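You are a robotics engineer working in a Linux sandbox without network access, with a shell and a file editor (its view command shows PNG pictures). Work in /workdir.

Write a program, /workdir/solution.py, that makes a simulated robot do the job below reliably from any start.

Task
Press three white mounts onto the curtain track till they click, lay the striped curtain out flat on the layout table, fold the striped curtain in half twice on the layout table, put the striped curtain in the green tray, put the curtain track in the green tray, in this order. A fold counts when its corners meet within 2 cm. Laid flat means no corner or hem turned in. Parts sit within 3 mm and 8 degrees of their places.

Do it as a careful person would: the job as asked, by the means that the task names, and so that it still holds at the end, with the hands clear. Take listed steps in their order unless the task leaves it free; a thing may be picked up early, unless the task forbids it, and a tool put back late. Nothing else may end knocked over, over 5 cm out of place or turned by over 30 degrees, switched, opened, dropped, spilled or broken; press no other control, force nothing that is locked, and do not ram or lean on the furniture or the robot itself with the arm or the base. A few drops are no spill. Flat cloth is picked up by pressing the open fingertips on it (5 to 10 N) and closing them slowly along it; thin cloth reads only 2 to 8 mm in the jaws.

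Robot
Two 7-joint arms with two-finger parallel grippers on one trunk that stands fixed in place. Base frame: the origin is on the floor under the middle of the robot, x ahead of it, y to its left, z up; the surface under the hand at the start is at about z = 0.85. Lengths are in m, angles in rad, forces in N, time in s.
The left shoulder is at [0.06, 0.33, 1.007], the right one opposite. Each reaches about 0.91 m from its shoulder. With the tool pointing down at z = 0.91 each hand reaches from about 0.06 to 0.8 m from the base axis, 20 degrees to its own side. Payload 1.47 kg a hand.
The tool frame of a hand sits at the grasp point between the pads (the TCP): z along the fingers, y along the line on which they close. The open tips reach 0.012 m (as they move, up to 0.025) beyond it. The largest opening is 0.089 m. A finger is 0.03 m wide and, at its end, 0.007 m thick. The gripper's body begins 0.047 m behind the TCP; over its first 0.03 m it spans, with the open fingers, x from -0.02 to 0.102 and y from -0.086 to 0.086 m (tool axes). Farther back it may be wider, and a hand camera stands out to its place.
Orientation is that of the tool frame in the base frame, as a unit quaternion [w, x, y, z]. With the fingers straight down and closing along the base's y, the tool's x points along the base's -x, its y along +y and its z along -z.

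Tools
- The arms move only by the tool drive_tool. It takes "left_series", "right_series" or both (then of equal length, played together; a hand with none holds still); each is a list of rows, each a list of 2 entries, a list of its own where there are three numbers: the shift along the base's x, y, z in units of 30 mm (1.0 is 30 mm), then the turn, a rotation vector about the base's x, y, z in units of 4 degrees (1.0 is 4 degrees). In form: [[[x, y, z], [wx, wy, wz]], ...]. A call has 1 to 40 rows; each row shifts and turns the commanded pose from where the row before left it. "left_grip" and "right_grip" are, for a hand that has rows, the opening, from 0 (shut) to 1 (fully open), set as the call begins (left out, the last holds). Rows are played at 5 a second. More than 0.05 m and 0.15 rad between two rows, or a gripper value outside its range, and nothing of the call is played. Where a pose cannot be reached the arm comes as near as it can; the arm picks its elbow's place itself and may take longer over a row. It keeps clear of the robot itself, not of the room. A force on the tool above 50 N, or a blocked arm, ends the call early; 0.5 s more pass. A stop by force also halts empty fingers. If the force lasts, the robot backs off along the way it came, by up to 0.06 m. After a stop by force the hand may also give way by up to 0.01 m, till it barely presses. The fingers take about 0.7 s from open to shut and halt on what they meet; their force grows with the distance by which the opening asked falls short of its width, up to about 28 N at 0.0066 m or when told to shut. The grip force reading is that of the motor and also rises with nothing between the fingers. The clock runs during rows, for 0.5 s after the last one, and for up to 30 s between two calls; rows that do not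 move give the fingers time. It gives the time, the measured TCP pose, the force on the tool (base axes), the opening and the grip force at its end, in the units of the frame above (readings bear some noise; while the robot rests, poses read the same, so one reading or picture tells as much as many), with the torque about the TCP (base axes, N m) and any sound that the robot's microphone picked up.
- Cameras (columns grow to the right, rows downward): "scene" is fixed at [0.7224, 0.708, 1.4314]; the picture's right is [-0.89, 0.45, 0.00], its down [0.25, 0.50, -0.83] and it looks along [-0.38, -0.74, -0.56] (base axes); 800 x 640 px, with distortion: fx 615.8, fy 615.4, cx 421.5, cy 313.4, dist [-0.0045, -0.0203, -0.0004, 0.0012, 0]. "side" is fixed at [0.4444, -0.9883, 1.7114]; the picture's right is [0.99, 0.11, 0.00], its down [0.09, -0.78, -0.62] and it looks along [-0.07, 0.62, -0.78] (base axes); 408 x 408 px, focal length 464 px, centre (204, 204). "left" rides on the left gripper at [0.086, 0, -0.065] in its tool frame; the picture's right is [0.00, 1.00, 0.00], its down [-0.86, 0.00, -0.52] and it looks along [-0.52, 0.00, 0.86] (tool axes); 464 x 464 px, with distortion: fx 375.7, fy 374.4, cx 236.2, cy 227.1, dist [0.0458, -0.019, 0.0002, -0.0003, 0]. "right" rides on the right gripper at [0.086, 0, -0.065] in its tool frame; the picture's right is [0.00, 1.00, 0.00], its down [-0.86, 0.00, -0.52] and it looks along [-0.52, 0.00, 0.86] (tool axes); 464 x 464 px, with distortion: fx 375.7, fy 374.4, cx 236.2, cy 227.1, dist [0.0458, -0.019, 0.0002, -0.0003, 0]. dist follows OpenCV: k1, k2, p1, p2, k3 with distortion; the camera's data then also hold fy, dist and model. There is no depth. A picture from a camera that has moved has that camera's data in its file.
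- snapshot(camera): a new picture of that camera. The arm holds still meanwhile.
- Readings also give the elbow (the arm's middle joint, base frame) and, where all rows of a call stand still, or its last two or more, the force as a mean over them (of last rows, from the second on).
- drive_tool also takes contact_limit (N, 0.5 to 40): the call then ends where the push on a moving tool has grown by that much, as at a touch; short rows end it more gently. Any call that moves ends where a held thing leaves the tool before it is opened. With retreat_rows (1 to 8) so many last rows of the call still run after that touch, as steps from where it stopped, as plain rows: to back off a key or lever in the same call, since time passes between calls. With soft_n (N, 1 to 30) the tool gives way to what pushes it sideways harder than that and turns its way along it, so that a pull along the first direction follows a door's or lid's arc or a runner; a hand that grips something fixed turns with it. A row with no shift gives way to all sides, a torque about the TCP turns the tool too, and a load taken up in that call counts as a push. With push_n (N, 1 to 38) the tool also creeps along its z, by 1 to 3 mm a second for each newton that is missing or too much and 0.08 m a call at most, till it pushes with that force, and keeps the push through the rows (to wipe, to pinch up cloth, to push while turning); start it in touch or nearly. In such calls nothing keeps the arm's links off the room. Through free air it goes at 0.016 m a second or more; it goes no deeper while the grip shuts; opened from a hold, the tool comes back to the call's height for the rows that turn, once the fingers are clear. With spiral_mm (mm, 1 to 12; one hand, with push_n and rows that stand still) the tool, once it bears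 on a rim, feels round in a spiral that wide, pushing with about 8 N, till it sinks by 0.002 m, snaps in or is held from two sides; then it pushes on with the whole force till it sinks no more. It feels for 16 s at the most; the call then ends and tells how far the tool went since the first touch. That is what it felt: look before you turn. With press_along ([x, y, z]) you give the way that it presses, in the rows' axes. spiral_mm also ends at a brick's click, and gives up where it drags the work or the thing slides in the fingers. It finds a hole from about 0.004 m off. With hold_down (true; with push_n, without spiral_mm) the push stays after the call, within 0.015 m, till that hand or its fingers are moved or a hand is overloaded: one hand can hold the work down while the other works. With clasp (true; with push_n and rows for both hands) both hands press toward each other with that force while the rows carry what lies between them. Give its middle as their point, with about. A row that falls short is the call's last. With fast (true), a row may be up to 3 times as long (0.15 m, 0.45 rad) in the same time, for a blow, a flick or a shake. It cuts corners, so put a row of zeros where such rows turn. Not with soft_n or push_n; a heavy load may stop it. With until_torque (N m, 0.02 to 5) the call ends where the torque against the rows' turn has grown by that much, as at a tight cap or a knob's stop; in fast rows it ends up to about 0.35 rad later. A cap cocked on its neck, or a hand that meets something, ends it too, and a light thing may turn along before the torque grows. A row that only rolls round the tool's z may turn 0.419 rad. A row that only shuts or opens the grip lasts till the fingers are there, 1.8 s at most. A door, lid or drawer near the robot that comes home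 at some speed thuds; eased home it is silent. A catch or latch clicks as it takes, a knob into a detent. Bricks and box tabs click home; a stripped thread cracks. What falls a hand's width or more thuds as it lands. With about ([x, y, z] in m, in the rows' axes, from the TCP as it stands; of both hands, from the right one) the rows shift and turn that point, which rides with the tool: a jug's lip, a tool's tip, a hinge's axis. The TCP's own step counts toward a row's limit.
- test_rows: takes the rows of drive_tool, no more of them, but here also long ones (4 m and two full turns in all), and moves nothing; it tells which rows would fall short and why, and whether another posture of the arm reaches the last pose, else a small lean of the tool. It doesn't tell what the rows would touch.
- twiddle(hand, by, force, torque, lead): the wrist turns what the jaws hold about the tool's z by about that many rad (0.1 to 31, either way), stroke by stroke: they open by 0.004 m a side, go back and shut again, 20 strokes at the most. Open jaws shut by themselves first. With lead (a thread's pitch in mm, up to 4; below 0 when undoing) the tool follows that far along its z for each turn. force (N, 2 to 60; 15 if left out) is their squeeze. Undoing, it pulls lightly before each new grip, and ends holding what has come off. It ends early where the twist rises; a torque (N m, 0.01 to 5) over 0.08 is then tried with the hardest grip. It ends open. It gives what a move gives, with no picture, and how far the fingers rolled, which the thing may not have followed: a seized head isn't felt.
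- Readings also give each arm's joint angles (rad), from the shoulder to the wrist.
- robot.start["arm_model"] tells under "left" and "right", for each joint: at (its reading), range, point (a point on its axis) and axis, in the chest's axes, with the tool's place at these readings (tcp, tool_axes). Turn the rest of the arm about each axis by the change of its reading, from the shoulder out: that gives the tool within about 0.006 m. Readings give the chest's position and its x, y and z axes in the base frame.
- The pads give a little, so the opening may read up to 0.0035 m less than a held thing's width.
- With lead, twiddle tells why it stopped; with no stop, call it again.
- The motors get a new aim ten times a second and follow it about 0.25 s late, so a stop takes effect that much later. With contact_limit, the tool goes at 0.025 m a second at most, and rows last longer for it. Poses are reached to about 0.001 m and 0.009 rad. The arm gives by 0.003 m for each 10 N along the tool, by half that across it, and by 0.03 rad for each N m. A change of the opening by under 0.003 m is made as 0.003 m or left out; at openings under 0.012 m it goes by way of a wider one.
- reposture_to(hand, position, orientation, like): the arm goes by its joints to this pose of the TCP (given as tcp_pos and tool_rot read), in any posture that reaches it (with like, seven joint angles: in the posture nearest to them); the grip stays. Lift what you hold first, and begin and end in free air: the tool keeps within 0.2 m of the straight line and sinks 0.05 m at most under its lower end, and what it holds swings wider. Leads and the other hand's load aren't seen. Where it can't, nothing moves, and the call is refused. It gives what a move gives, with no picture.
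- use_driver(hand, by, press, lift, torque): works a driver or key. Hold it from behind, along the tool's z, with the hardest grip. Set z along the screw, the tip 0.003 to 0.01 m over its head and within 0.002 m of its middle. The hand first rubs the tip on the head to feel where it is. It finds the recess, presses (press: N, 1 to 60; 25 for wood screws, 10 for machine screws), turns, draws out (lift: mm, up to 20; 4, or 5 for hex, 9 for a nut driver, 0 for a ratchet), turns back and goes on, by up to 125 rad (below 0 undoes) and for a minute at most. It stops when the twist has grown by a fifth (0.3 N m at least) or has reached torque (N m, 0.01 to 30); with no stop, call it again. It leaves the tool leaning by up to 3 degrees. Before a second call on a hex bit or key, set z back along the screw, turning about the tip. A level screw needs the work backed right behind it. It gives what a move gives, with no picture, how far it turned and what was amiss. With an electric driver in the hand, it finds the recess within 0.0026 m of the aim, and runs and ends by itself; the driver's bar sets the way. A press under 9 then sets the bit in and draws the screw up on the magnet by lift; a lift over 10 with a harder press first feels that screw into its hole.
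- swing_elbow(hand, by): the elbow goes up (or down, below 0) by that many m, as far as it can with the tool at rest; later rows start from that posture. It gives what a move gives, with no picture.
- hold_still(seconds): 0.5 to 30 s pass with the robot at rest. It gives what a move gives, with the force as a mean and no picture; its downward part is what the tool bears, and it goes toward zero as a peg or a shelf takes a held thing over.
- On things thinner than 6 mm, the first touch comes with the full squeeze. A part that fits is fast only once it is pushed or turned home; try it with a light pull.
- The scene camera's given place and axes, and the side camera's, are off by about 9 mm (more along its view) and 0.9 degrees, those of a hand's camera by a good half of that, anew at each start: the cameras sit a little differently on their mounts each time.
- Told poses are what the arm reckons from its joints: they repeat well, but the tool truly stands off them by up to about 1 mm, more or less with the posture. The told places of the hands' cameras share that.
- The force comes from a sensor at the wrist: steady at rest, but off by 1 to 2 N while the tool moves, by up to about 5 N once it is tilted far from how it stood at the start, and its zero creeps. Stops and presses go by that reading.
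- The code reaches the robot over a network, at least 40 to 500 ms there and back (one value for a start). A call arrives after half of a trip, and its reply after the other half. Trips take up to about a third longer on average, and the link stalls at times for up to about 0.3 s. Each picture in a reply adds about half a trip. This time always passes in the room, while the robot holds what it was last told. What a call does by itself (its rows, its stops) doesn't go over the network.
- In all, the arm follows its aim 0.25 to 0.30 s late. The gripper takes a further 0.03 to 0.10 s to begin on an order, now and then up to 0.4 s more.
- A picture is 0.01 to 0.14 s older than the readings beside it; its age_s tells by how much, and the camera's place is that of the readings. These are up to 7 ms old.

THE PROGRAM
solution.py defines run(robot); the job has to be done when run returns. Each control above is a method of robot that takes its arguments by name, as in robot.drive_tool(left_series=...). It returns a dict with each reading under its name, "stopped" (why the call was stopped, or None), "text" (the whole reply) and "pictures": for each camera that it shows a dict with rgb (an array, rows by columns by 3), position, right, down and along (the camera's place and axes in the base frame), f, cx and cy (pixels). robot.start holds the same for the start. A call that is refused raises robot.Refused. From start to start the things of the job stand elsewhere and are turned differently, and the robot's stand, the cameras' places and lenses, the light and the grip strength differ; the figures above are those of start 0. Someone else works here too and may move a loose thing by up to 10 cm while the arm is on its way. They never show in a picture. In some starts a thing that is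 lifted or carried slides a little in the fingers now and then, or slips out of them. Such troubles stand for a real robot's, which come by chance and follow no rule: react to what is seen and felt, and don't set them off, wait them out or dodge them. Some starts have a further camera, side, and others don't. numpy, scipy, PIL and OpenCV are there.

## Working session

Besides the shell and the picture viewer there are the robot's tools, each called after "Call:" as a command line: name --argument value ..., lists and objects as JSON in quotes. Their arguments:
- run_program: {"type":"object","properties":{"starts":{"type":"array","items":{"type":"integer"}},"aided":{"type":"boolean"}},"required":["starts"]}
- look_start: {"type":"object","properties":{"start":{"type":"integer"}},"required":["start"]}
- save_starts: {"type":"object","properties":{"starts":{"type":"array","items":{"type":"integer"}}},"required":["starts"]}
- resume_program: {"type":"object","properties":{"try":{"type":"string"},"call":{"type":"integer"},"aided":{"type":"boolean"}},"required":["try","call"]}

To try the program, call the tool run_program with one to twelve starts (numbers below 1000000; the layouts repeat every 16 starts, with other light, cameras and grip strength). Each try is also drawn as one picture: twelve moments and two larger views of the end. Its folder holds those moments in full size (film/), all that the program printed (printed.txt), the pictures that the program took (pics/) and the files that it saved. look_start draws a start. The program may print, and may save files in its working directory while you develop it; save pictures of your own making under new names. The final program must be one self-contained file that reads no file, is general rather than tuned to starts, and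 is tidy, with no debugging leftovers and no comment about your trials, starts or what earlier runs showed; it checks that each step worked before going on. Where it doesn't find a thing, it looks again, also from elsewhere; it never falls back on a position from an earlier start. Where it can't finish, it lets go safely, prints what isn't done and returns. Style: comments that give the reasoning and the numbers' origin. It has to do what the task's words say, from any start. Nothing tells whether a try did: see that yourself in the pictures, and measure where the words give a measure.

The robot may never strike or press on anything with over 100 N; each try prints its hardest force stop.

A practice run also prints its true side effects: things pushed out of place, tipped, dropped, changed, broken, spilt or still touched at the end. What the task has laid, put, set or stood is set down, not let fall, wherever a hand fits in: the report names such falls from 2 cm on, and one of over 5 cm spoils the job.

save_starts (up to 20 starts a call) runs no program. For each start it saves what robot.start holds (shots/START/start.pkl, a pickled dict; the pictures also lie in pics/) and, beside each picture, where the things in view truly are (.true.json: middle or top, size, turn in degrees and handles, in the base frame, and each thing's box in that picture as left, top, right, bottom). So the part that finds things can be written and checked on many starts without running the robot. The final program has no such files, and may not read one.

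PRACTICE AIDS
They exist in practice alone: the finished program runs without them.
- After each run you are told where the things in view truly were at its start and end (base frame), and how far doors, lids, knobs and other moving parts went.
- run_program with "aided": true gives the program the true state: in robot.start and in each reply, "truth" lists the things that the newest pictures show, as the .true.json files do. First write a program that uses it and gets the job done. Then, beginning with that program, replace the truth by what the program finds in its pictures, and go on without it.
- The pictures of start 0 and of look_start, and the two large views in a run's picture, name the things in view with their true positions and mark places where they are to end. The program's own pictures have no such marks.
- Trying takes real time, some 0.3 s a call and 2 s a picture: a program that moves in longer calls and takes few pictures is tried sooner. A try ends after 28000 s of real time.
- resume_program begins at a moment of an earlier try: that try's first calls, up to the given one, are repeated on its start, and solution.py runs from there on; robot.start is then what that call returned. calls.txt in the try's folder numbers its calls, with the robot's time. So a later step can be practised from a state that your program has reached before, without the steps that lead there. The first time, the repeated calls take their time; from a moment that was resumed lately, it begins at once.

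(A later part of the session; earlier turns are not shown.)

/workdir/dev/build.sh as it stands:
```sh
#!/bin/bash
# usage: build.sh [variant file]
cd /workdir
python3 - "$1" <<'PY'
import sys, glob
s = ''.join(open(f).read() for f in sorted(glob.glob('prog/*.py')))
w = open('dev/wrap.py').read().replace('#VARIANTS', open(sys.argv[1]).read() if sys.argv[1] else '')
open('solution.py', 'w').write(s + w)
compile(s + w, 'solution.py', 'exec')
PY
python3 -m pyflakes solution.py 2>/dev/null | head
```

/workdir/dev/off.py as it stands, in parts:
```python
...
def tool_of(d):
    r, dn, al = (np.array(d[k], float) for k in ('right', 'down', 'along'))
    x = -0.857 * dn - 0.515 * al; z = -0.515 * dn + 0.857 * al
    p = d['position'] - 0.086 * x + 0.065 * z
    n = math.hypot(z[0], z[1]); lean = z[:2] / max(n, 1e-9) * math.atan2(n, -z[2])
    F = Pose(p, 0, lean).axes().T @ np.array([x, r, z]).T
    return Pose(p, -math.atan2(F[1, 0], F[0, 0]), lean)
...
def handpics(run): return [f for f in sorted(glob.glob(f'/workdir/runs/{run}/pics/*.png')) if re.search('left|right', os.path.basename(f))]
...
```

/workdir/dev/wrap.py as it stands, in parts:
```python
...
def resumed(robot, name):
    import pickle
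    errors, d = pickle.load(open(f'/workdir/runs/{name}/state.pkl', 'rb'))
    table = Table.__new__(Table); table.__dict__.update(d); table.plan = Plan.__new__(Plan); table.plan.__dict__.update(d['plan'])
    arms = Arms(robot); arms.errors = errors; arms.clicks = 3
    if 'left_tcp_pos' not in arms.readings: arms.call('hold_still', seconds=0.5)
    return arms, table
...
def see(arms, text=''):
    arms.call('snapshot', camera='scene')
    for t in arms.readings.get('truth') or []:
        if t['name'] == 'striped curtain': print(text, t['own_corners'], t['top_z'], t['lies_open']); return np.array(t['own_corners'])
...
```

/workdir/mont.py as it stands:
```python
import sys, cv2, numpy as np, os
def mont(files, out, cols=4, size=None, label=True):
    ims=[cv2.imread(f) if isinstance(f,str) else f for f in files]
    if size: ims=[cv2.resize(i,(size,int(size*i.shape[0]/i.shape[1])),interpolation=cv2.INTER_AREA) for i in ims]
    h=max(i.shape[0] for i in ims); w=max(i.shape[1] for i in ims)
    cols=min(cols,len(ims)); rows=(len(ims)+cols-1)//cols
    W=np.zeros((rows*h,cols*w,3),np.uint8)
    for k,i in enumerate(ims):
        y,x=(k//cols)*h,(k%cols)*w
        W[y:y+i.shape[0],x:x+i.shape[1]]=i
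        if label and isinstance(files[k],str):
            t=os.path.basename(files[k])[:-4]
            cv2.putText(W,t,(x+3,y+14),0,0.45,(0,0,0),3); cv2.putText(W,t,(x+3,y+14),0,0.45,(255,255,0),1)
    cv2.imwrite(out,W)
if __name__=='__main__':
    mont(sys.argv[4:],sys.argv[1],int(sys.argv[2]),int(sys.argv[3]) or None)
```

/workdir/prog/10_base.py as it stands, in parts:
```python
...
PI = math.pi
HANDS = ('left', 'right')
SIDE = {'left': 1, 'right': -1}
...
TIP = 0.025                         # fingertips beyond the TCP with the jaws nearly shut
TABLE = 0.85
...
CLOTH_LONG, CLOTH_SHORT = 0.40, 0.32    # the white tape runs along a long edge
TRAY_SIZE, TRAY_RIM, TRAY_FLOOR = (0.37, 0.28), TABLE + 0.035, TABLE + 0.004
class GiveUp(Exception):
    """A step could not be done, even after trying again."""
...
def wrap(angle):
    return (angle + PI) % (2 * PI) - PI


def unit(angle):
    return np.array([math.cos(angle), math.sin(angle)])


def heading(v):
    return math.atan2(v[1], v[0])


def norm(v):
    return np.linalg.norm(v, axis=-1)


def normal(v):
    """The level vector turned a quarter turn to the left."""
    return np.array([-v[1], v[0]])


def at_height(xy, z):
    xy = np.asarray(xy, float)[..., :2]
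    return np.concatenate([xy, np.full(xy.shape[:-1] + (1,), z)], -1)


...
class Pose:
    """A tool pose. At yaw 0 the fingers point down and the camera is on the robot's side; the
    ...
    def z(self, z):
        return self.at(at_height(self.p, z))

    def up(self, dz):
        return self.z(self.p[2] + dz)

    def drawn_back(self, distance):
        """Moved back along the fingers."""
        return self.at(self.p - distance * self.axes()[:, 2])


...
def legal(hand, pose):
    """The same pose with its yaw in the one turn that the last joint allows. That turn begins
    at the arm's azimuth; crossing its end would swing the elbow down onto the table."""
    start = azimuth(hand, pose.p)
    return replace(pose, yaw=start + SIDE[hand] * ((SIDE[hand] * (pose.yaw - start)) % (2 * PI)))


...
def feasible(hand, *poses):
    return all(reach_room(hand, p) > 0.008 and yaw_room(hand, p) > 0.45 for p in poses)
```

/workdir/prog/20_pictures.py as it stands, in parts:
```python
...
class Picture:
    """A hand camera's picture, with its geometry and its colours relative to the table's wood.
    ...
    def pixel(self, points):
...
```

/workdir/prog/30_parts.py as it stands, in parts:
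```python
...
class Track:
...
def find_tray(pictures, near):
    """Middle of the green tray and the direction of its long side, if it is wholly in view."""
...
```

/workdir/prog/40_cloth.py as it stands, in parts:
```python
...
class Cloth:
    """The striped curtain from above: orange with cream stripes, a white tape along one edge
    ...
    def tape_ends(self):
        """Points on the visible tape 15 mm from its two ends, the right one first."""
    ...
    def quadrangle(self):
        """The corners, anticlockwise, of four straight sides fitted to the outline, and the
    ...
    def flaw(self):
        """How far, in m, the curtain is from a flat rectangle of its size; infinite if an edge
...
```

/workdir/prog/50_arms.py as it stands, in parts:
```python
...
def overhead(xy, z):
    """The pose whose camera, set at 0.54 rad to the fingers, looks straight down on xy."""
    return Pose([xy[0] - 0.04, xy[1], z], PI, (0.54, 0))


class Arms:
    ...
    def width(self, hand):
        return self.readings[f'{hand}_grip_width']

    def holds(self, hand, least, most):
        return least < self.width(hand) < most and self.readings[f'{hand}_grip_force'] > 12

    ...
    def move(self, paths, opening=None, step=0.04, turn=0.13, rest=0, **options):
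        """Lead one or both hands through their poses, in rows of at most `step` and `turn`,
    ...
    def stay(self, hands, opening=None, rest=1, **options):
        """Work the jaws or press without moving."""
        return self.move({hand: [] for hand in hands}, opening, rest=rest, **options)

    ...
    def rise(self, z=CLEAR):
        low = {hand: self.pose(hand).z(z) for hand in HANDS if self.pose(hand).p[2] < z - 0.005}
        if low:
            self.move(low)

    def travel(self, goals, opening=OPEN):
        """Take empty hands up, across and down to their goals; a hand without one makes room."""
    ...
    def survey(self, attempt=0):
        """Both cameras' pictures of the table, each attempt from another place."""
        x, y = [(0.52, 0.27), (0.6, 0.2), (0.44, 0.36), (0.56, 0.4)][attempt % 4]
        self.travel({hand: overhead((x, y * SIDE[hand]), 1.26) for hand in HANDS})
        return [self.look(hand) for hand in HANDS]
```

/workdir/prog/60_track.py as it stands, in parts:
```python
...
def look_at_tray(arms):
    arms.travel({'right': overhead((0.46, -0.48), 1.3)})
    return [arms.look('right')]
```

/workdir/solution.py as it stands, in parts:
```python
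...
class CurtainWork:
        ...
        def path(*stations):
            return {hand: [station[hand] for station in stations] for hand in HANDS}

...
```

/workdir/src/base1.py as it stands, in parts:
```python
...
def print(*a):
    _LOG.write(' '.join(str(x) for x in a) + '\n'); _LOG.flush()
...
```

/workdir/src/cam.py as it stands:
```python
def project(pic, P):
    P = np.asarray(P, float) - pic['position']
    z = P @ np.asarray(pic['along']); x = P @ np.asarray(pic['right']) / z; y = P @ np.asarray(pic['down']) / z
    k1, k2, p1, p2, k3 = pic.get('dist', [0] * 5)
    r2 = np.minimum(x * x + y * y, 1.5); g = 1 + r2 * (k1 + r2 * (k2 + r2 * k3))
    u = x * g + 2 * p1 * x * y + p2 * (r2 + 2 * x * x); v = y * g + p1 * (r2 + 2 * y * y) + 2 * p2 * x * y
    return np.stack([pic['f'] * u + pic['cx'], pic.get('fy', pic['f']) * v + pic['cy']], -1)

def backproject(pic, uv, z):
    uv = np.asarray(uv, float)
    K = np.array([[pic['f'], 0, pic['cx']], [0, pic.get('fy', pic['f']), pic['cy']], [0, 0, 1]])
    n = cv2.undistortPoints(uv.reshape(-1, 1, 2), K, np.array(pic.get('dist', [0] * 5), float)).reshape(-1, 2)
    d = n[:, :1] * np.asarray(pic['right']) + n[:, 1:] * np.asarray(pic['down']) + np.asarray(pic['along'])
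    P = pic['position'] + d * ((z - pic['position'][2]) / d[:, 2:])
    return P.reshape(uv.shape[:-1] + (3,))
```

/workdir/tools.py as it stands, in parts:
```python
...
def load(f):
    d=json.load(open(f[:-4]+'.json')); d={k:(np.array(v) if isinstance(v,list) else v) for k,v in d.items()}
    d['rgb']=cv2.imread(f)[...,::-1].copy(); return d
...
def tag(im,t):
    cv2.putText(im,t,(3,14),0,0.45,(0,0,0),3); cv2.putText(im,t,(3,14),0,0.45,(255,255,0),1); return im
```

View /workdir/view/m.png

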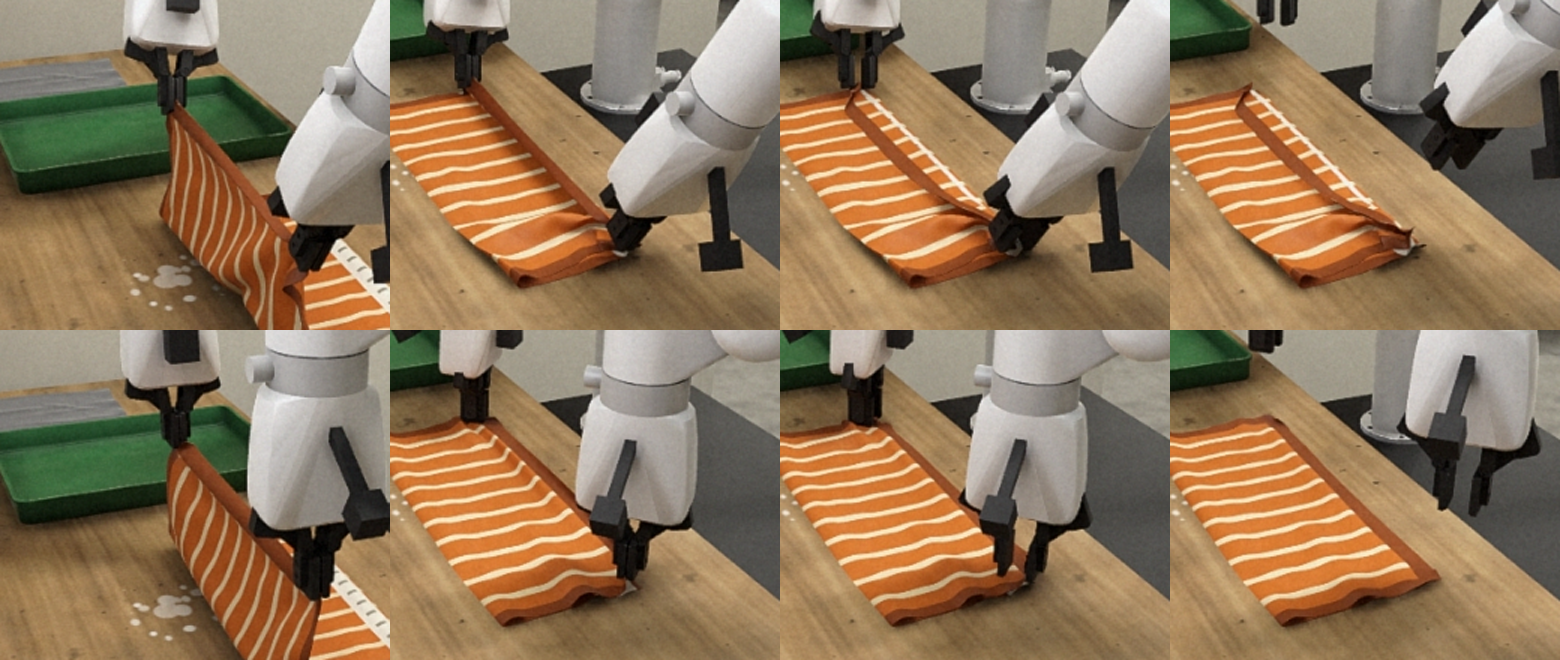

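```bash
cd /workdir && cp prog/70_curtain.py src/70_curtain_v1.py && cat > prog/70_curtain.py <<'EOF'
# ---------------------------------------------------------------------------------- the curtain

PINCH_Z = TABLE + 0.029     # the fingertips are just above flat cloth
STRADDLE = 0.04             # opening for a pinch: one finger on the cloth, one on the bare table
BITE = 0.01                 # how far inside both edges a corner is pinched
DRAG = 0.014                # the finger on the cloth draws the whole curtain this far along
FLAP = 0.028                # a corner that is let go lies down this far ahead of the fingertips
FLAP_OUT = 0.009            # and this far to the outside
PLY = 0.002                 # height of a layer of cloth


def corner_pinch(corner, along, other):
    """A pinch across the corner whose edges leave it in these two directions. Only a small
    triangle then stands in the jaws, and the hem between two such pinches cannot flop over."""
    return Pose(at_height(corner + BITE * (along + other), PINCH_Z), heading(along - other))


def half_turned(pose):
    return replace(pose, yaw=pose.yaw + PI)


@dataclass
class Edge:
    """An edge held by both corners. The jaws stay parallel to cloth that hangs, and turn by an
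    eighth either way to follow the corners' diagonals when it trails."""
    middle: np.ndarray      # between the two TCPs
    direction: float        # from the right hand to the left
    gap: float
    trail: float            # 1: the cloth lies to the left of that direction, -1: right, 0: hangs

    def pose(self, hand, turns=0):
        """`turns` counts the half turns by which the hand differs from having its camera outside."""
        side = SIDE[hand]
        return Pose(self.middle + at_height(side * self.gap / 2 * unit(self.direction), 0),
                    self.direction + PI * (side > 0) + side * self.trail * PI / 4 + PI * turns)

    def turns(self, hand, yaw):
        return round((yaw - self.pose(hand).yaw) / PI)

    def toward(self, other, t):
        return Edge(*(a + t * (b - a) for a, b in zip(vars(self).values(), vars(other).values())))


class CurtainWork:
    """Laying out, folding and stowing the striped curtain."""

    def __init__(self, arms, table):
        self.arms, self.table = arms, table
        self.near = table.plan.xy[table.to_curtain == 0].mean(0)
        self.turns = {}

    def look(self):
        """The curtain from above, with the hands clear of it."""
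        for attempt in range(4):
            self.arms.travel({'left': overhead((min(self.near[0] - 0.08, 0.46), self.near[1]), 1.33)})
            cloth = Cloth([self.arms.look('left')], self.near, self.table)
            if not cloth.found:
                cloth = Cloth(self.arms.survey(attempt), (0.5, 0), self.table)
            if cloth.found:
                self.near = cloth.centre
                if cloth.whole or attempt:
                    return cloth
        raise GiveUp('the curtain is nowhere to be seen')

    def holding(self, hands):
        return all(self.arms.holds(hand, 0.0006, 0.02) for hand in hands)

    def pinch(self, poses, opening=STRADDLE):
        """Take the cloth at these poses; if a hand gets none, all let go."""
        arms = self.arms
        if not arms.travel({hand: pose.z(0.945) for hand, pose in poses.items()}, opening):
            return False
        arms.move({hand: legal(hand, pose) for hand, pose in poses.items()}, step=0.03)
        arms.stay(poses, rest=2, push_n=7)
        arms.stay(poses, 0, push_n=7)
        if not self.holding(poses):
            self.release(poses)
            return False
        return True

    def release(self, hands, opening=0.03):
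        self.arms.stay(hands, opening)
        self.arms.rise()

    def lead(self, paths, **options):
        """Move the held cloth; if it slips from a hand, lower it and let go."""
        self.arms.move(paths, step=0.03, **options)
        if self.holding(paths):
            return True
        self.arms.move({hand: self.arms.pose(hand).z(PINCH_Z + 0.02) for hand in paths})
        self.release(paths)
        return False

    def through(self, *edges):
        return {hand: [edge.pose(hand, self.turns[hand]) for edge in edges] for hand in HANDS}

    def held_edge(self, trail):
        left, right = (self.arms.pose(hand).p for hand in HANDS)
        return Edge((left + right) / 2, heading(left - right), norm((left - right)[:2]), trail)

    def smooth_out(self, edge):
        """Let go of an edge and brush both corners flat with the fingers that were behind them."""
        self.arms.stay(HANDS, 0.02)
        ahead = at_height(-edge.trail * normal(unit(edge.direction)), 0)
        self.arms.move(self.through(replace(edge, middle=edge.middle + 0.028 * ahead,
                                            gap=edge.gap + 0.056)), step=0.01)
        self.arms.rise()

    # -- laying out

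    def lay_flat(self):
        for _ in range(10):
            cloth = self.look()
            if cloth.flaw() < 0.015:
                return cloth
            plans = list(self.lay_plans(cloth))
            if plans:
                self.lay(*min(plans, key=lambda plan: plan[0])[1:])
            else:
                self.drag(cloth)
        raise GiveUp('the curtain is not flat')

    def drag(self, cloth):
        """Draw the heap out by the right end of its tape, which frees the two left corners."""
        ends = cloth.tape_ends()
        start = ends[0] if ends else cloth.centre
        goal = np.array([min(self.table.edge + 0.29, 0.46), -0.18])
        if start[1] < -0.1:
            start, goal = ends[1] if ends else start, np.array([0.5, 0.3])
        pose = Pose(at_height(start, PINCH_Z), PI / 2)
        if self.pinch({'left': pose}, 0.035):
            here = self.arms.pose('left')
            if self.lead({'left': [here.z(0.905), here.at(at_height(goal, 0.905))]}):
                self.release(['left'])

    @staticmethod
    def edges(cloth):
        """Edges by which the curtain might be lifted: (cost, ends, length). Each end is a
        pinch and the direction in which the edge leaves it."""
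        corners = cloth.corners()
        for i, a in enumerate(corners):
            for b in corners[:i]:
                gap = norm(b.xy - a.xy)
                toward = (b.xy - a.xy) / gap
                ka, kb = np.argmax(np.array(a.edges) @ toward), np.argmax(np.array(b.edges) @ -toward)
                bent = 2 - a.edges[ka] @ toward + b.edges[kb] @ toward
                tapes = (a.tape is not None) + (b.tape is not None)
                length = CLOTH_SHORT if tapes == 1 else CLOTH_LONG
                fits = all(c.tape is None or (c.tape == k) == (tapes == 2) for c, k in ((a, ka), (b, kb)))
                if fits and 0.14 < gap < length + 0.025 and bent < 1:
                    yield bent, [(corner_pinch(c.xy, c.edges[k], c.edges[1 - k]), heading(c.edges[k]))
                                 for c, k in ((a, ka), (b, kb))], length
        ends = cloth.tape_ends()
        if ends and norm(ends[1] - ends[0]) > 0.25:
            along = heading(ends[1] - ends[0])
            yield 2, [(Pose(at_height(xy, PINCH_Z), along + k * PI), along + k * PI)
                      for k, xy in enumerate(ends)], CLOTH_LONG

    def lay_plans(self, cloth):
        """Ways (cost, pinches, half turns of the hands, edge length) that both arms can manage."""
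        for cost, ends, length in self.edges(cloth):
            for pair in (dict(zip(HANDS, ends)), dict(zip(HANDS, ends[::-1]))):
                turn = wrap(PI / 2 - heading(pair['left'][0].p - pair['right'][0].p))
                hanging, poses, turns = Edge(np.array([0.4, 0, 0.9]), PI / 2, length, 0), {}, {}
                for hand, (pose, along) in pair.items():
                    # The edge has to end up running straight across to the other hand.
                    change = wrap(along - pose.yaw) + turn + wrap(-SIDE[hand] * PI / 2 - along - turn)
                    for option in (half_turned(pose), pose):
                        start = legal(hand, option)
                        count = hanging.turns(hand, start.yaw + change)
                        end = hanging.pose(hand, count)
                        if feasible(hand, start, end) and abs(legal(hand, end).yaw - end.yaw) < 1:
                            poses[hand], turns[hand] = start, count
                if len(turns) == 2 and abs(turn) < 1.9:
                    yield cost + 0.2 * abs(turn), poses, turns, length

    def lay(self, poses, turns, length):
        """Lift the curtain by an edge till it hangs free, pull that edge straight, and draw it
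        forward and down so that the rest trails out flat behind."""
        arms, drop, self.turns = self.arms, CLOTH_LONG + CLOTH_SHORT - length, turns
        far = min(self.table.edge + 0.09, 0.28) + drop
        near, top = max(far - drop - 0.09, 0.22), TABLE + drop + 0.03
        edge = lambda x, z, trail=0: Edge(np.array([x, 0, z]), PI / 2, gap, trail)
        if not self.pinch(poses):
            return
        gap = max(min(self.held_edge(0).gap, length - 4 * BITE) - 0.01, 0.2)
        paths = self.through(edge(near + 0.06, top - 0.05), edge(near, top))
        if not self.lead({hand: [arms.pose(hand).z(0.95)] + paths[hand] for hand in HANDS}):
            return
        gap = length
        arms.move(self.through(edge(near, top)), contact_limit=3)
        gap = self.held_edge(0).gap - 0.004
        arms.move(self.through(edge(near, top)), rest=2)
        end = edge(far - FLAP, TABLE + TIP + 0.003 + PLY, 1)
        if self.lead(self.through(edge(far - 0.14, 0.93, 0.5), end)):
            self.smooth_out(end)
        self.near = np.array([far - drop / 2, 0])

    # -- folding

    @staticmethod
    def sides(cloth):
        """The near and the far corners, each by hand, and the directions left and away."""
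        box = cloth.quadrangle()[0]
        first = np.argmin([(a + b)[0] for a, b in zip(box, np.roll(box, -1, 0))])
        near_left, near_right, far_right, far_left = np.roll(box, -first, 0)
        left = near_left + far_left - near_right - far_right
        left /= norm(left)
        return dict(zip(HANDS, (near_left, near_right))), dict(zip(HANDS, (far_left, far_right))), \
            left, -normal(left)

    def take_far_edge(self, cloth, inward=()):
        """Pinch the two far corners; the hands named have their cameras toward the other hand."""
        _, far, left, away = self.sides(cloth)
        poses = {hand: corner_pinch(far[hand], -SIDE[hand] * left, -away) for hand in HANDS}
        if not self.pinch({**poses, **{hand: half_turned(poses[hand]) for hand in inward}}):
            return None
        edge = self.held_edge(1)
        self.turns = {hand: edge.turns(hand, self.arms.pose(hand).yaw) for hand in HANDS}
        return edge

    def fold(self, cloth, layers):
        """Bring the two far corners over onto the near ones."""
        near, far, left, away = self.sides(cloth)
        start = self.take_far_edge(cloth)
        if start is None:
            return
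        across = near['left'] - near['right']
        end = Edge(at_height(sum(near.values()) / 2 + (DRAG + FLAP) * away,
                             TABLE + TIP + 0.005 + 2 * layers * PLY),
                   heading(across), norm(across) - 2 * FLAP_OUT, -1)
        end.gap = min(end.gap, start.gap + 0.008)
        # The arc is 0.4 of the length high: at a half, the lower part would be lifted too.
        height = 0.4 * norm(far['left'] - near['left'])
        arc = [start.toward(end, (1 - math.cos(t)) / 2) for t in np.linspace(0, PI, 11)]
        for edge, t in zip(arc, np.linspace(0, PI, 11)):
            edge.middle[2] += height * math.sin(t)
        if self.lead(self.through(*arc[1:])):
            self.smooth_out(end)
        self.near = (3 * sum(near.values()) + sum(far.values())) / 8

    def turn(self, cloth):
        """Lift the once folded curtain by its fold and lay it down turned by 65 degrees, so that
        the second fold too can be made from far to near with the hands side by side."""
        near, far, _, away = self.sides(cloth)
        start = self.take_far_edge(cloth, ['right'])
        if start is None:
            return
        depth, direction = norm(far['left'] - near['left']), 0.44
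        way, top = -normal(unit(direction)), TABLE + depth + 0.03
        self.near = np.array([max(self.table.edge + 0.06 + start.gap / 2, 0.46), 0.07])
        edge = lambda ahead, z, trail: Edge(at_height(self.near + ahead * way, z), direction, start.gap, trail)
        lifted = replace(start, middle=at_height(start.middle[:2] - depth / 2 * away, top), trail=0)
        end = edge(depth / 2 - FLAP, TABLE + TIP + 0.004 + 2 * PLY, 1)
        swing = [lifted.toward(edge(-depth / 2 - 0.04, top, 0), t) for t in np.linspace(0, 1, 6)]
        if self.lead(self.through(*swing, edge(0, 0.915, 0.6), end)):
            self.smooth_out(end)

    def fold_twice(self, cloth):
        self.fold(cloth, 1)
        self.turn(self.look())
        self.fold(self.look(), 2)
        return self.look()

    def into_tray(self, cloth):
        arms = self.arms
        tray = find_tray(look_at_tray(arms), (0.46, -0.48))
        if tray is None:
            raise GiveUp('the tray is nowhere to be seen')
        centre, angle = tray
        near, far, left, away = self.sides(cloth)
        edge = (near['right'] + far['right']) / 2
        pose = Pose(at_height(edge + 0.008 * left, PINCH_Z), heading(-away))
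        across = normal(unit(angle))
        if self.pinch({'right': pose}):
            start = arms.pose('right')
            at = lambda v, z: Pose(at_height(centre + v * across, z), start.yaw + wrap(angle - heading(away)))
            if self.lead({'right': [start.up(0.05), at(0.17, 0.95), at(-0.03, 0.93), at(-0.095, TRAY_FLOOR + 0.03)]}):
                self.release(['right'], 0.04)
        return Track(centre + 0.105 * across, angle)


EOF
cat > dev/var2.py <<'EOF'
def after(cls, *names):
    for name in names:
        def deco(fn, name=name):
            def g(self, *a, **k):
                r = fn(self, *a, **k); see(self.arms, name); return r
            return g
        setattr(cls, name, deco(getattr(cls, name)))
after(CurtainWork, 'pinch', 'smooth_out')
def run(robot):
    arms, table = resumed(robot, '007_start10'); W = CurtainWork(arms, table); W.near = np.array([0.5, 0])
    cloth = W.look(); W.lay(*min(W.lay_plans(cloth), key=lambda plan: plan[0])[1:])
    W.into_tray(W.fold_twice(W.look())); look_at_tray(arms); see(arms, 'tray')
EOF
dev/build.sh dev/var2.py
```

```text
(no output)
```

Call:
resume_program --try "007_start10" --call 127 --aided true

```text
start 10: the program ran to its end; ended at 279 s after 70 calls; force stops 0; side effects: none; picture: runs/018_start10/film.png
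truly, at the start (base frame, m): curtain track middle [0.658, -0.145, 0.86], turned -166.0 degrees; track mount middle [0.698, 0.057, 0.861], turned -150.0 degrees; track mount middle [0.616, 0.248, 0.861], turned 143.0 degrees; track mount middle [0.574, -0.012, 0.861], turned -86.0 degrees; striped curtain middle [0.457, 0.256, 0.868], its own corners [[0.441, 0.374, 0.851], [0.349, 0.249, 0.851], [0.572, 0.192, 0.851], [0.522, 0.348, 0.851]], 26% lying open; layout table top [0.54, -0.1, 0.85], turned -90.0 degrees; green tray top [0.485, -0.48, 0.854], turned -90.0 degrees
truly, at the end (base frame, m): curtain track middle [0.74, -0.405, 0.86], turned -90.0 degrees; track mount middle [0.739, -0.29, 0.873], turned -120.0 degrees; track mount middle [0.74, -0.52, 0.873], turned 159.0 degrees; track mount middle [0.74, -0.405, 0.873], turned 64.0 degrees; striped curtain middle [0.482, -0.428, 0.869], its own corners [[0.49, -0.292, 0.856], [0.466, -0.283, 0.851], [0.449, -0.531, 0.855], [0.503, -0.542, 0.856]], 22% lying open; layout table top [0.54, -0.1, 0.85], turned -90.0 degrees; green tray top [0.485, -0.48, 0.854], turned -90.0 degrees; van curtain middle [0.48, 0.649, 0.851], its own corners [[0.317, 0.859, 0.851], [0.317, 0.455, 0.851], [0.635, 0.447, 0.851], [0.634, 0.849, 0.851]], 100% lying open; kit tray middle [0.485, -0.48, 0.867], turned -90.0 degrees
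pinch [[0.411, 0.19, 0.85], [0.367, 0.081, 0.851], [0.494, -0.155, 0.851], [0.628, 0.062, 0.85]] 0.879 0.49
smooth_out [[0.687, 0.147, 0.859], [0.283, 0.125, 0.851], [0.283, -0.201, 0.853], [0.677, -0.167, 0.851]] 0.861 0.97
pinch [[0.675, 0.139, 0.861], [0.294, 0.118, 0.851], [0.3, -0.206, 0.853], [0.684, -0.167, 0.85]] 0.862 0.96
smooth_out [[0.33, 0.084, 0.859], [0.308, 0.099, 0.851], [0.254, -0.228, 0.854], [0.314, -0.216, 0.853]] 0.872 0.46
pinch [[0.345, 0.075, 0.858], [0.317, 0.093, 0.851], [0.268, -0.229, 0.853], [0.327, -0.218, 0.853]] 0.872 0.44
pinch [[0.357, 0.077, 0.858], [0.327, 0.095, 0.851], [0.279, -0.229, 0.853], [0.34, -0.222, 0.853]] 0.872 0.43
smooth_out [[0.353, 0.075, 0.853], [0.325, 0.092, 0.851], [0.276, -0.23, 0.851], [0.341, -0.217, 0.852]] 0.874 0.23
pinch [[0.352, 0.062, 0.853], [0.325, 0.08, 0.851], [0.276, -0.235, 0.851], [0.345, -0.221, 0.852]] 0.882 0.22
tray [[0.49, -0.292, 0.856], [0.466, -0.283, 0.851], [0.449, -0.531, 0.855], [0.503, -0.542, 0.856]] 0.896 0.22
```

```bash
cd /workdir/dev && python3 ls.py 018_start10 -c | grep -v "T curtain" | cut -c1-200; cat > sc.py <<'EOF'
# montage of the hand pictures of a run: sc.py run [cols] [filter]
import sys, glob, cv2, os
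sys.path.insert(0, '/workdir')
from mont import mont
from tools import tag
ims = []
for f in sorted(glob.glob(f'/workdir/runs/{sys.argv[1]}/pics/*.png'))[-int(sys.argv[3]):]:
    b = os.path.basename(f)
    if b.startswith('000') or (len(sys.argv) > 4 and not eval(sys.argv[4], dict(b=b, n=int(b[:3])))): continue
    im = cv2.imread(f)
    if 'scene' in b: im = im[150:430, 220:580]
    else: im = im[40:320, 52:412]
    ims.append(tag(im.copy(), b[:-4]))
mont(ims, '/workdir/view/m.png', int(sys.argv[2]))
EOF
python3 sc.py 018_start10 4 40 "'scene' not in b"
```

```text
2 < cloth flaw inf rag .021 box [[.369 .015] [.449 -.227] [.635 .083] [.385 .217]] corners [([.642 .064] 1 ([.405 .205] None]
2 > lay {left: [.409  .1905 .879 ] yaw=3.3852  right: [.6284 .0625 .879 ] yaw=-4.6122 } {left: -1 right: -2} .32
2 > pinch {left: [.409  .1905 .879 ] yaw=3.3852  right: [.6284 .0625 .879 ] yaw=-4.6122 }
18 < cloth flaw inf rag .009 box [[.282 -.202] [.692 -.186] [.689 .148] [.284 .126]] corners [([.285 -.202] 0 ([.691 .148] None]
18 > fold 1
18 > pinch {left: [.6792 .1376 .879 ] yaw=-.7850  right: [ .6821 -.1757 .879 ] yaw=.7857 }
31 < cloth flaw inf rag .012 box [[.258 -.241] [.446 -.255] [.462 .083] [.293 .099]] corners [([.255 -.227] 0]
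31 > turn
31 > pinch {left: [.4514 .074  .879 ] yaw=-.8593  right: [ .4372 -.2439 .879 ] yaw=3.8530 }
39 < pinch False
42 < cloth flaw inf rag .012 box [[.269 -.243] [.455 -.253] [.467 .079] [.307 .096]] corners [([.269 -.227] 0]
42 > fold 2
42 > pinch {left: [.4567 .0698 .879 ] yaw=-.8609  right: [ .4458 -.2425 .879 ] yaw=.7098 }
55 < cloth flaw inf rag .007 box [[.281 -.247] [.371 -.247] [.401 .093] [.307 .092]] corners []
55 > into_tray
57 < find_tray ([ .484 -.481] .0
57 > pinch {right: [ .3267 -.239  .879 ] yaw=3.0593 }
66 < into_tray [ .484 -.376] .0
70 END cpu 2.8117
```

View /workdir/view/m.png

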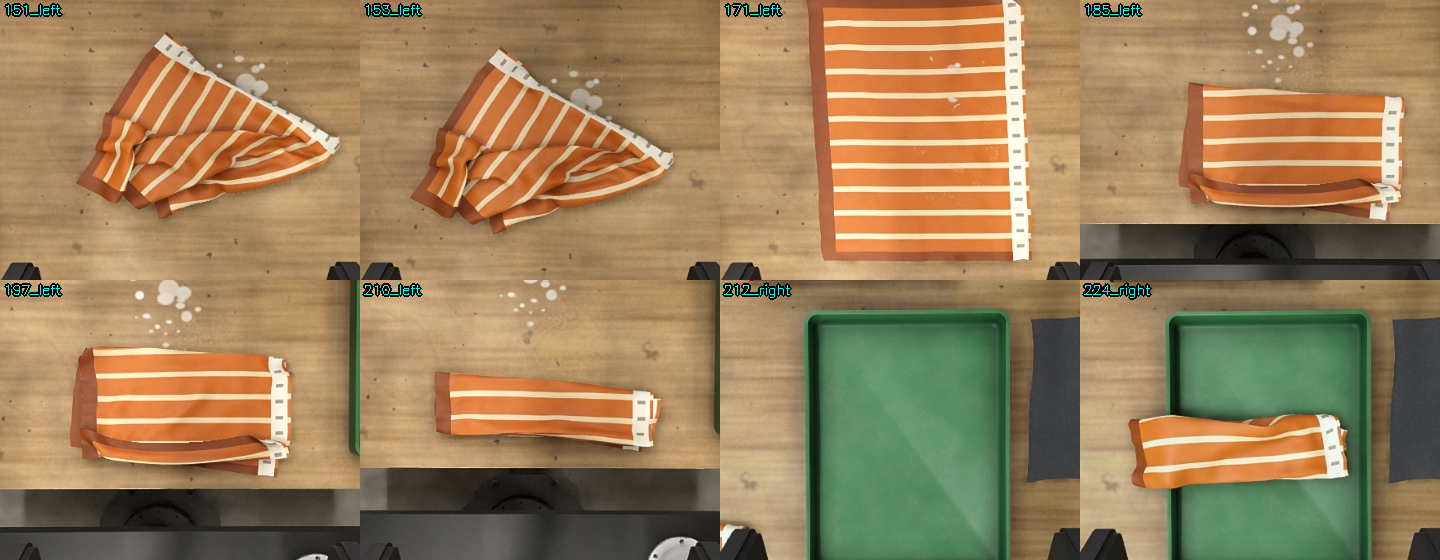

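```bash
cd /workdir/dev && grep -n "snapshot" ../runs/018_start10/calls.txt | head -8; echo 0 > counter; cat > var3.py <<'EOF'
def run(robot):
    arms, table = resumed(robot, '007_start10'); W = CurtainWork(arms, table); W.near = np.array([0.5, 0])
    cloth = W.look(); near, far, left, away = W.sides(cloth); see(arms, 'start')
    for row, b, (opening, bite) in ((far, -away, (0.022, 0.006)), (near, away, (0.03, 0.006))):
        poses = {}
        for h in HANDS:
            a = -SIDE[h] * left
            poses[h] = Pose(at_height(row[h] + bite * (a + b) / 2 ** 0.5, PINCH_Z), heading(a - b))
        ok = W.pinch(poses, opening); print(ok, [arms.width(h) for h in HANDS]); see(arms, 'pinched')
        if ok:
            arms.move({h: arms.pose(h).up(0.03) for h in HANDS}); see(arms, 'lifted')
        for h in HANDS: arms.look(h)
        if ok:
            arms.move({h: arms.pose(h).up(-0.027) for h in HANDS}); arms.stay(HANDS, 0.025); see(arms, 'opened')
            for h in HANDS: arms.look(h)
        arms.rise()
        cloth = W.look(); n2, f2, left, away = W.sides(cloth); near.update(n2)
EOF
./build.sh dev/var3.py
```

```text
1:1 0.1 s snapshot
2:2 0.2 s snapshot
4:4 1.9 s snapshot
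5:5 2.0 s snapshot
7:7 5.3 s snapshot
8:8 5.4 s snapshot
10:10 7.3 s snapshot
11:11 7.4 s snapshot
```

```bash
cd /workdir && sed -n '126,150p' runs/018_start10/calls.txt | tr '\n' ';'
```

```text
126 171.8 s drive_tool;127 171.8 s snapshot;128 173.0 s drive_tool;129 173.1 s snapshot;130 176.5 s drive_tool;131 177.7 s drive_tool;132 178.9 s drive_tool;133 179.9 s drive_tool;134 181.3 s drive_tool;135 181.4 s snapshot;136 186.6 s drive_tool;137 188.9 s drive_tool;138 190.1 s drive_tool;139 194.9 s drive_tool;140 195.9 s drive_tool;141 197.3 s drive_tool;142 198.5 s drive_tool;143 198.6 s snapshot;144 201.5 s drive_tool;145 201.6 s snapshot;146 204.7 s drive_tool;147 205.7 s drive_tool;148 207.0 s drive_tool;149 208.0 s drive_tool;150 209.6 s drive_tool;
```

Call:
resume_program --try "018_start10" --call 145 --aided true

```text
start 10: the program ran to its end; ended at 233 s after 30 calls; force stops 0; side effects: none; picture: runs/019_start10/film.png
truly, at the start (base frame, m): curtain track middle [0.658, -0.145, 0.86], turned -166.0 degrees; track mount middle [0.698, 0.057, 0.861], turned -150.0 degrees; track mount middle [0.616, 0.248, 0.861], turned 143.0 degrees; track mount middle [0.574, -0.012, 0.861], turned -86.0 degrees; striped curtain middle [0.457, 0.256, 0.868], its own corners [[0.441, 0.374, 0.851], [0.349, 0.249, 0.851], [0.572, 0.192, 0.851], [0.522, 0.348, 0.851]], 26% lying open; layout table top [0.54, -0.1, 0.85], turned -90.0 degrees; green tray top [0.485, -0.48, 0.854], turned -90.0 degrees
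truly, at the end (base frame, m): curtain track middle [0.74, -0.405, 0.86], turned -90.0 degrees; track mount middle [0.739, -0.29, 0.873], turned -120.0 degrees; track mount middle [0.74, -0.52, 0.873], turned 159.0 degrees; track mount middle [0.74, -0.405, 0.873], turned 64.0 degrees; striped curtain middle [0.489, -0.035, 0.851], its own corners [[0.684, 0.14, 0.856], [0.29, 0.112, 0.851], [0.288, -0.216, 0.853], [0.678, -0.165, 0.851]], 97% lying open; layout table top [0.54, -0.1, 0.85], turned -90.0 degrees; green tray top [0.485, -0.48, 0.854], turned -90.0 degrees; kit tray middle [0.485, -0.48, 0.867], turned -90.0 degrees
start [[0.687, 0.147, 0.859], [0.283, 0.125, 0.851], [0.283, -0.201, 0.853], [0.677, -0.167, 0.851]] 0.861 0.97
False [0.0296, 0.03]
pinched [[0.691, 0.143, 0.856], [0.289, 0.118, 0.851], [0.295, -0.207, 0.853], [0.681, -0.163, 0.851]] 0.856 0.97
False [0.0296, 0.03]
pinched [[0.684, 0.14, 0.856], [0.29, 0.112, 0.851], [0.288, -0.216, 0.853], [0.678, -0.165, 0.851]] 0.857 0.97
```

```bash
cd /workdir/dev && cat > jaw.py <<'EOF'
# crops round the fingertips of the hand pictures taken low: jaw.py run...
from off import *
ims = []
for run in sys.argv[1:]:
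    for f in handpics(run):
        d = load(f); t = tool_of(d)
        if t.p[2] < 0.95:
            p = Picture(d, t, 0.02); u, v = p.pixel(t.drawn_back(-0.018).p)
            ims.append(tag(cv2.resize(cv2.getRectSubPix(cv2.imread(f), (200, 200), (u, v - 20)), (300, 300), interpolation=cv2.INTER_CUBIC), os.path.basename(f)[:5]))
mont(ims, '/workdir/view/m.png', 4)
EOF
python3 jaw.py 019_start10
```

```text
Traceback (most recent call last):
  File "/workdir/dev/jaw.py", line 10, in <module>
    mont(ims, '/workdir/view/m.png', 4)
    ~~~~^^^^^^^^^^^^^^^^^^^^^^^^^^^^^^^
  File "/workdir/mont.py", line 5, in mont
    h=max(i.shape[0] for i in ims); w=max(i.shape[1] for i in ims)
ValueError: max() iterable argument is empty
```

View /workdir/view/m.png

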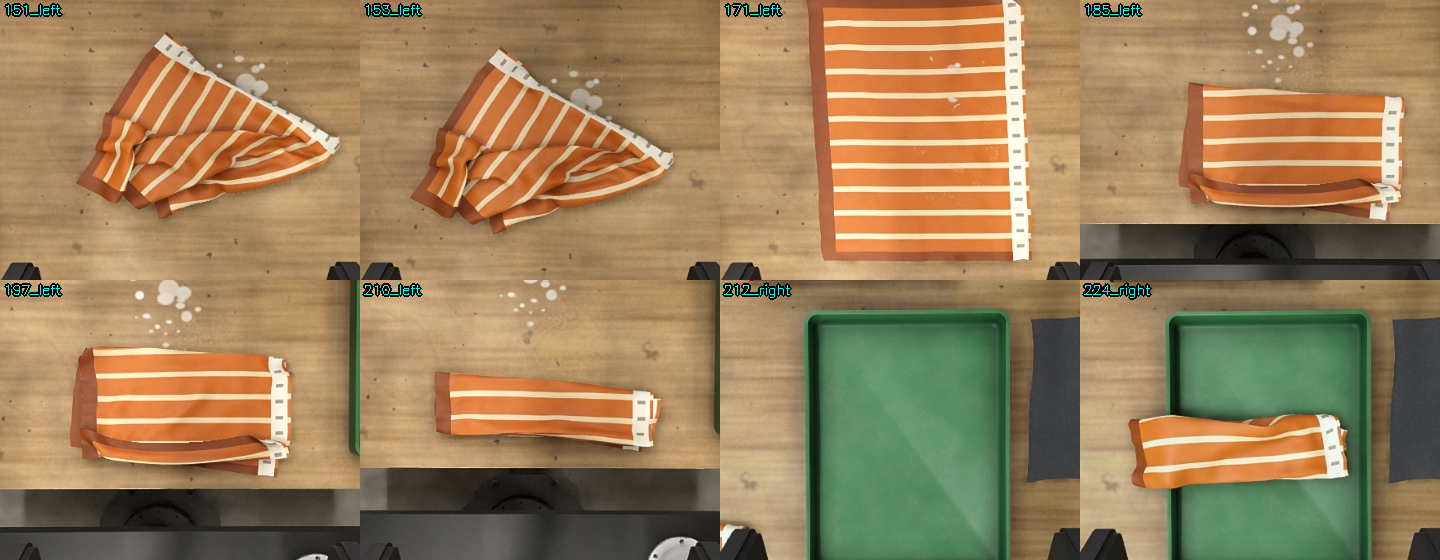

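```bash
cd /workdir/dev && python3 ls.py 019_start10 -a -c | grep "push_n: 7 g" | cut -c1-200;  python3 ls.py 018_start10 -a -c | grep "push_n: 7 g" | cut -c1-200; cat > var3.py <<'EOF'
def run(robot):
    arms, table = resumed(robot, '007_start10'); W = CurtainWork(arms, table); W.near = np.array([0.5, 0])
    # (corner, along, inward, closing angle, opening)
    for h, row, s, (da, db, phi, opening) in (('right', 1, -1, (0.01, 0.01, 45, 0.04)), ('left', 0, 1, (0.017, 0.006, 0, 0.04)), ('right', 0, 1, (0.008, 0.004, 90, 0.04)), ('left', 1, -1, (0.03, 0.002, 90, 0.03))):
        cloth = W.look(); S = W.sides(cloth); left, away = S[2:]
        a, b = -SIDE[h] * left, s * away; phi = math.radians(phi)
        pose = Pose(at_height(S[row][h] + da * a + db * b, PINCH_Z), heading(math.cos(phi) * a - math.sin(phi) * b))
        if not feasible(h, pose): pose = half_turned(pose)
        arms.travel({h: pose.z(0.945)}, opening); arms.move({h: legal(h, pose)}, step=0.03); arms.stay([h], rest=2, push_n=7); arms.look(h)
        arms.stay([h], 0.02, push_n=7); arms.look(h)
        arms.stay([h], 0, push_n=7); print(arms.width(h)); see(arms, 'pinched')
        arms.move({h: arms.pose(h).up(0.03)}); arms.look(h)
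        arms.move({h: arms.pose(h).up(-0.027)}); arms.stay([h], 0.025); arms.look(h); see(arms, 'opened')
        arms.rise()
EOF
./build.sh dev/var3.py
```

```text
 [8 drive l1 r1 {push_n: 7 g: .0 g: .0} t=211] | l [.6849 .1411 .8759] F[-1.3 -1.5 6.5] w.0016 gf28.0 | r [.6885 -.1792 .8768] F[-1.1 .4 7.3] w.0 gf22.7
 [22 drive l1 r1 {push_n: 7 g: .0 g: .0} t=227] | l [.2936 .1141 .8758] F[.5 -.6 7.4] w.0016 gf28.0 | r [.2974 -.2013 .876] F[.4 1.5 7.1] w.0 gf22.7
 [7 drive l1 r1 {push_n: 7 g: .0 g: .0} t=181] | l [.4101 .1899 .8757] F[-1.2 -.3 8.5] w.0016 gf28.0 | r [.628 .0635 .8765] F[-.6 -.1 5.4] w.002 gf27.9
 [23 drive l1 r1 {push_n: 7 g: .0 g: .0} t=210] | l [.6794 .1351 .876] F[.7 -2.6 6.5] w.0016 gf28.1 | r [.6817 -.173 .8765] F[-1.7 2.0 7.1] w.002 gf27.2
 [36 drive l1 r1 {push_n: 7 g: .0 g: .0} t=234] | l [.4513 .0705 .8764] F[-.8 -5.4 5.8] w.004 gf3.9 | r [.4384 -.2414 .8766] F[-1.0 3.0 7.0] w.0016 gf28.2
 [47 drive l1 r1 {push_n: 7 g: .0 g: .0} t=248] | l [.4571 .0669 .8764] F[-.7 -1.7 6.7] w.002 gf28.0 | r [.4473 -.2404 .8768] F[-1.1 2.6 7.0] w.002 gf27.7
 [62 drive r1 {push_n: 7 g: .0} t=269] | r [.3293 -.2373 .8813] F[.1 1.7 9.7] w.004 gf27.9
```

Call:
resume_program --try "018_start10" --call 145 --aided true

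```text
start 10: the program ran to its end; ended at 278 s after 72 calls; force stops 0; side effects: none; picture: runs/020_start10/film.png
truly, at the start (base frame, m): curtain track middle [0.658, -0.145, 0.86], turned -166.0 degrees; track mount middle [0.698, 0.057, 0.861], turned -150.0 degrees; track mount middle [0.616, 0.248, 0.861], turned 143.0 degrees; track mount middle [0.574, -0.012, 0.861], turned -86.0 degrees; striped curtain middle [0.457, 0.256, 0.868], its own corners [[0.441, 0.374, 0.851], [0.349, 0.249, 0.851], [0.572, 0.192, 0.851], [0.522, 0.348, 0.851]], 26% lying open; layout table top [0.54, -0.1, 0.85], turned -90.0 degrees; green tray top [0.485, -0.48, 0.854], turned -90.0 degrees
truly, at the end (base frame, m): curtain track middle [0.74, -0.405, 0.86], turned -90.0 degrees; track mount middle [0.739, -0.29, 0.873], turned -120.0 degrees; track mount middle [0.74, -0.52, 0.873], turned 159.0 degrees; track mount middle [0.74, -0.405, 0.873], turned 64.0 degrees; striped curtain middle [0.493, -0.035, 0.852], its own corners [[0.689, 0.132, 0.855], [0.287, 0.108, 0.851], [0.3, -0.213, 0.861], [0.702, -0.166, 0.851]], 95% lying open; layout table top [0.54, -0.1, 0.85], turned -90.0 degrees; green tray top [0.485, -0.48, 0.854], turned -90.0 degrees; kit tray middle [0.485, -0.48, 0.867], turned -90.0 degrees; fabric swatch middle [0.95, 0.202, 0.852], its own corners [[0.85, 0.251, 0.851], [0.851, 0.251, 0.854], [1.05, 0.246, 0.853], [1.049, 0.248, 0.851]], 52% lying open; fabric swatch middle [0.95, -0.038, 0.852], its own corners [[0.85, 0.011, 0.851], [0.851, 0.011, 0.854], [1.05, 0.006, 0.853], [1.049, 0.008, 0.851]], 52% lying open
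0.0023
pinched [[0.699, 0.138, 0.859], [0.295, 0.114, 0.851], [0.296, -0.211, 0.853], [0.685, -0.172, 0.85]] 0.862 0.97
opened [[0.7, 0.136, 0.859], [0.295, 0.114, 0.851], [0.296, -0.211, 0.853], [0.695, -0.185, 0.85]] 0.859 0.97
0.002
pinched [[0.687, 0.145, 0.859], [0.303, 0.112, 0.851], [0.296, -0.216, 0.853], [0.699, -0.179, 0.851]] 0.862 0.97
opened [[0.684, 0.146, 0.859], [0.297, 0.113, 0.851], [0.292, -0.215, 0.853], [0.696, -0.177, 0.851]] 0.864 0.97
0.0016
pinched [[0.673, 0.144, 0.859], [0.278, 0.097, 0.852], [0.294, -0.206, 0.859], [0.695, -0.177, 0.851]] 0.866 0.96
opened [[0.673, 0.144, 0.859], [0.278, 0.097, 0.852], [0.294, -0.199, 0.86], [0.694, -0.178, 0.851]] 0.864 0.96
0.002
pinched [[0.676, 0.131, 0.85], [0.287, 0.108, 0.851], [0.3, -0.213, 0.861], [0.702, -0.166, 0.851]] 0.866 0.94
opened [[0.691, 0.12, 0.851], [0.287, 0.108, 0.851], [0.3, -0.213, 0.861], [0.702, -0.166, 0.851]] 0.864 0.94
```

```bash
cd /workdir/dev && python3 jaw.py 020_start10
```

```text
(no output)
```

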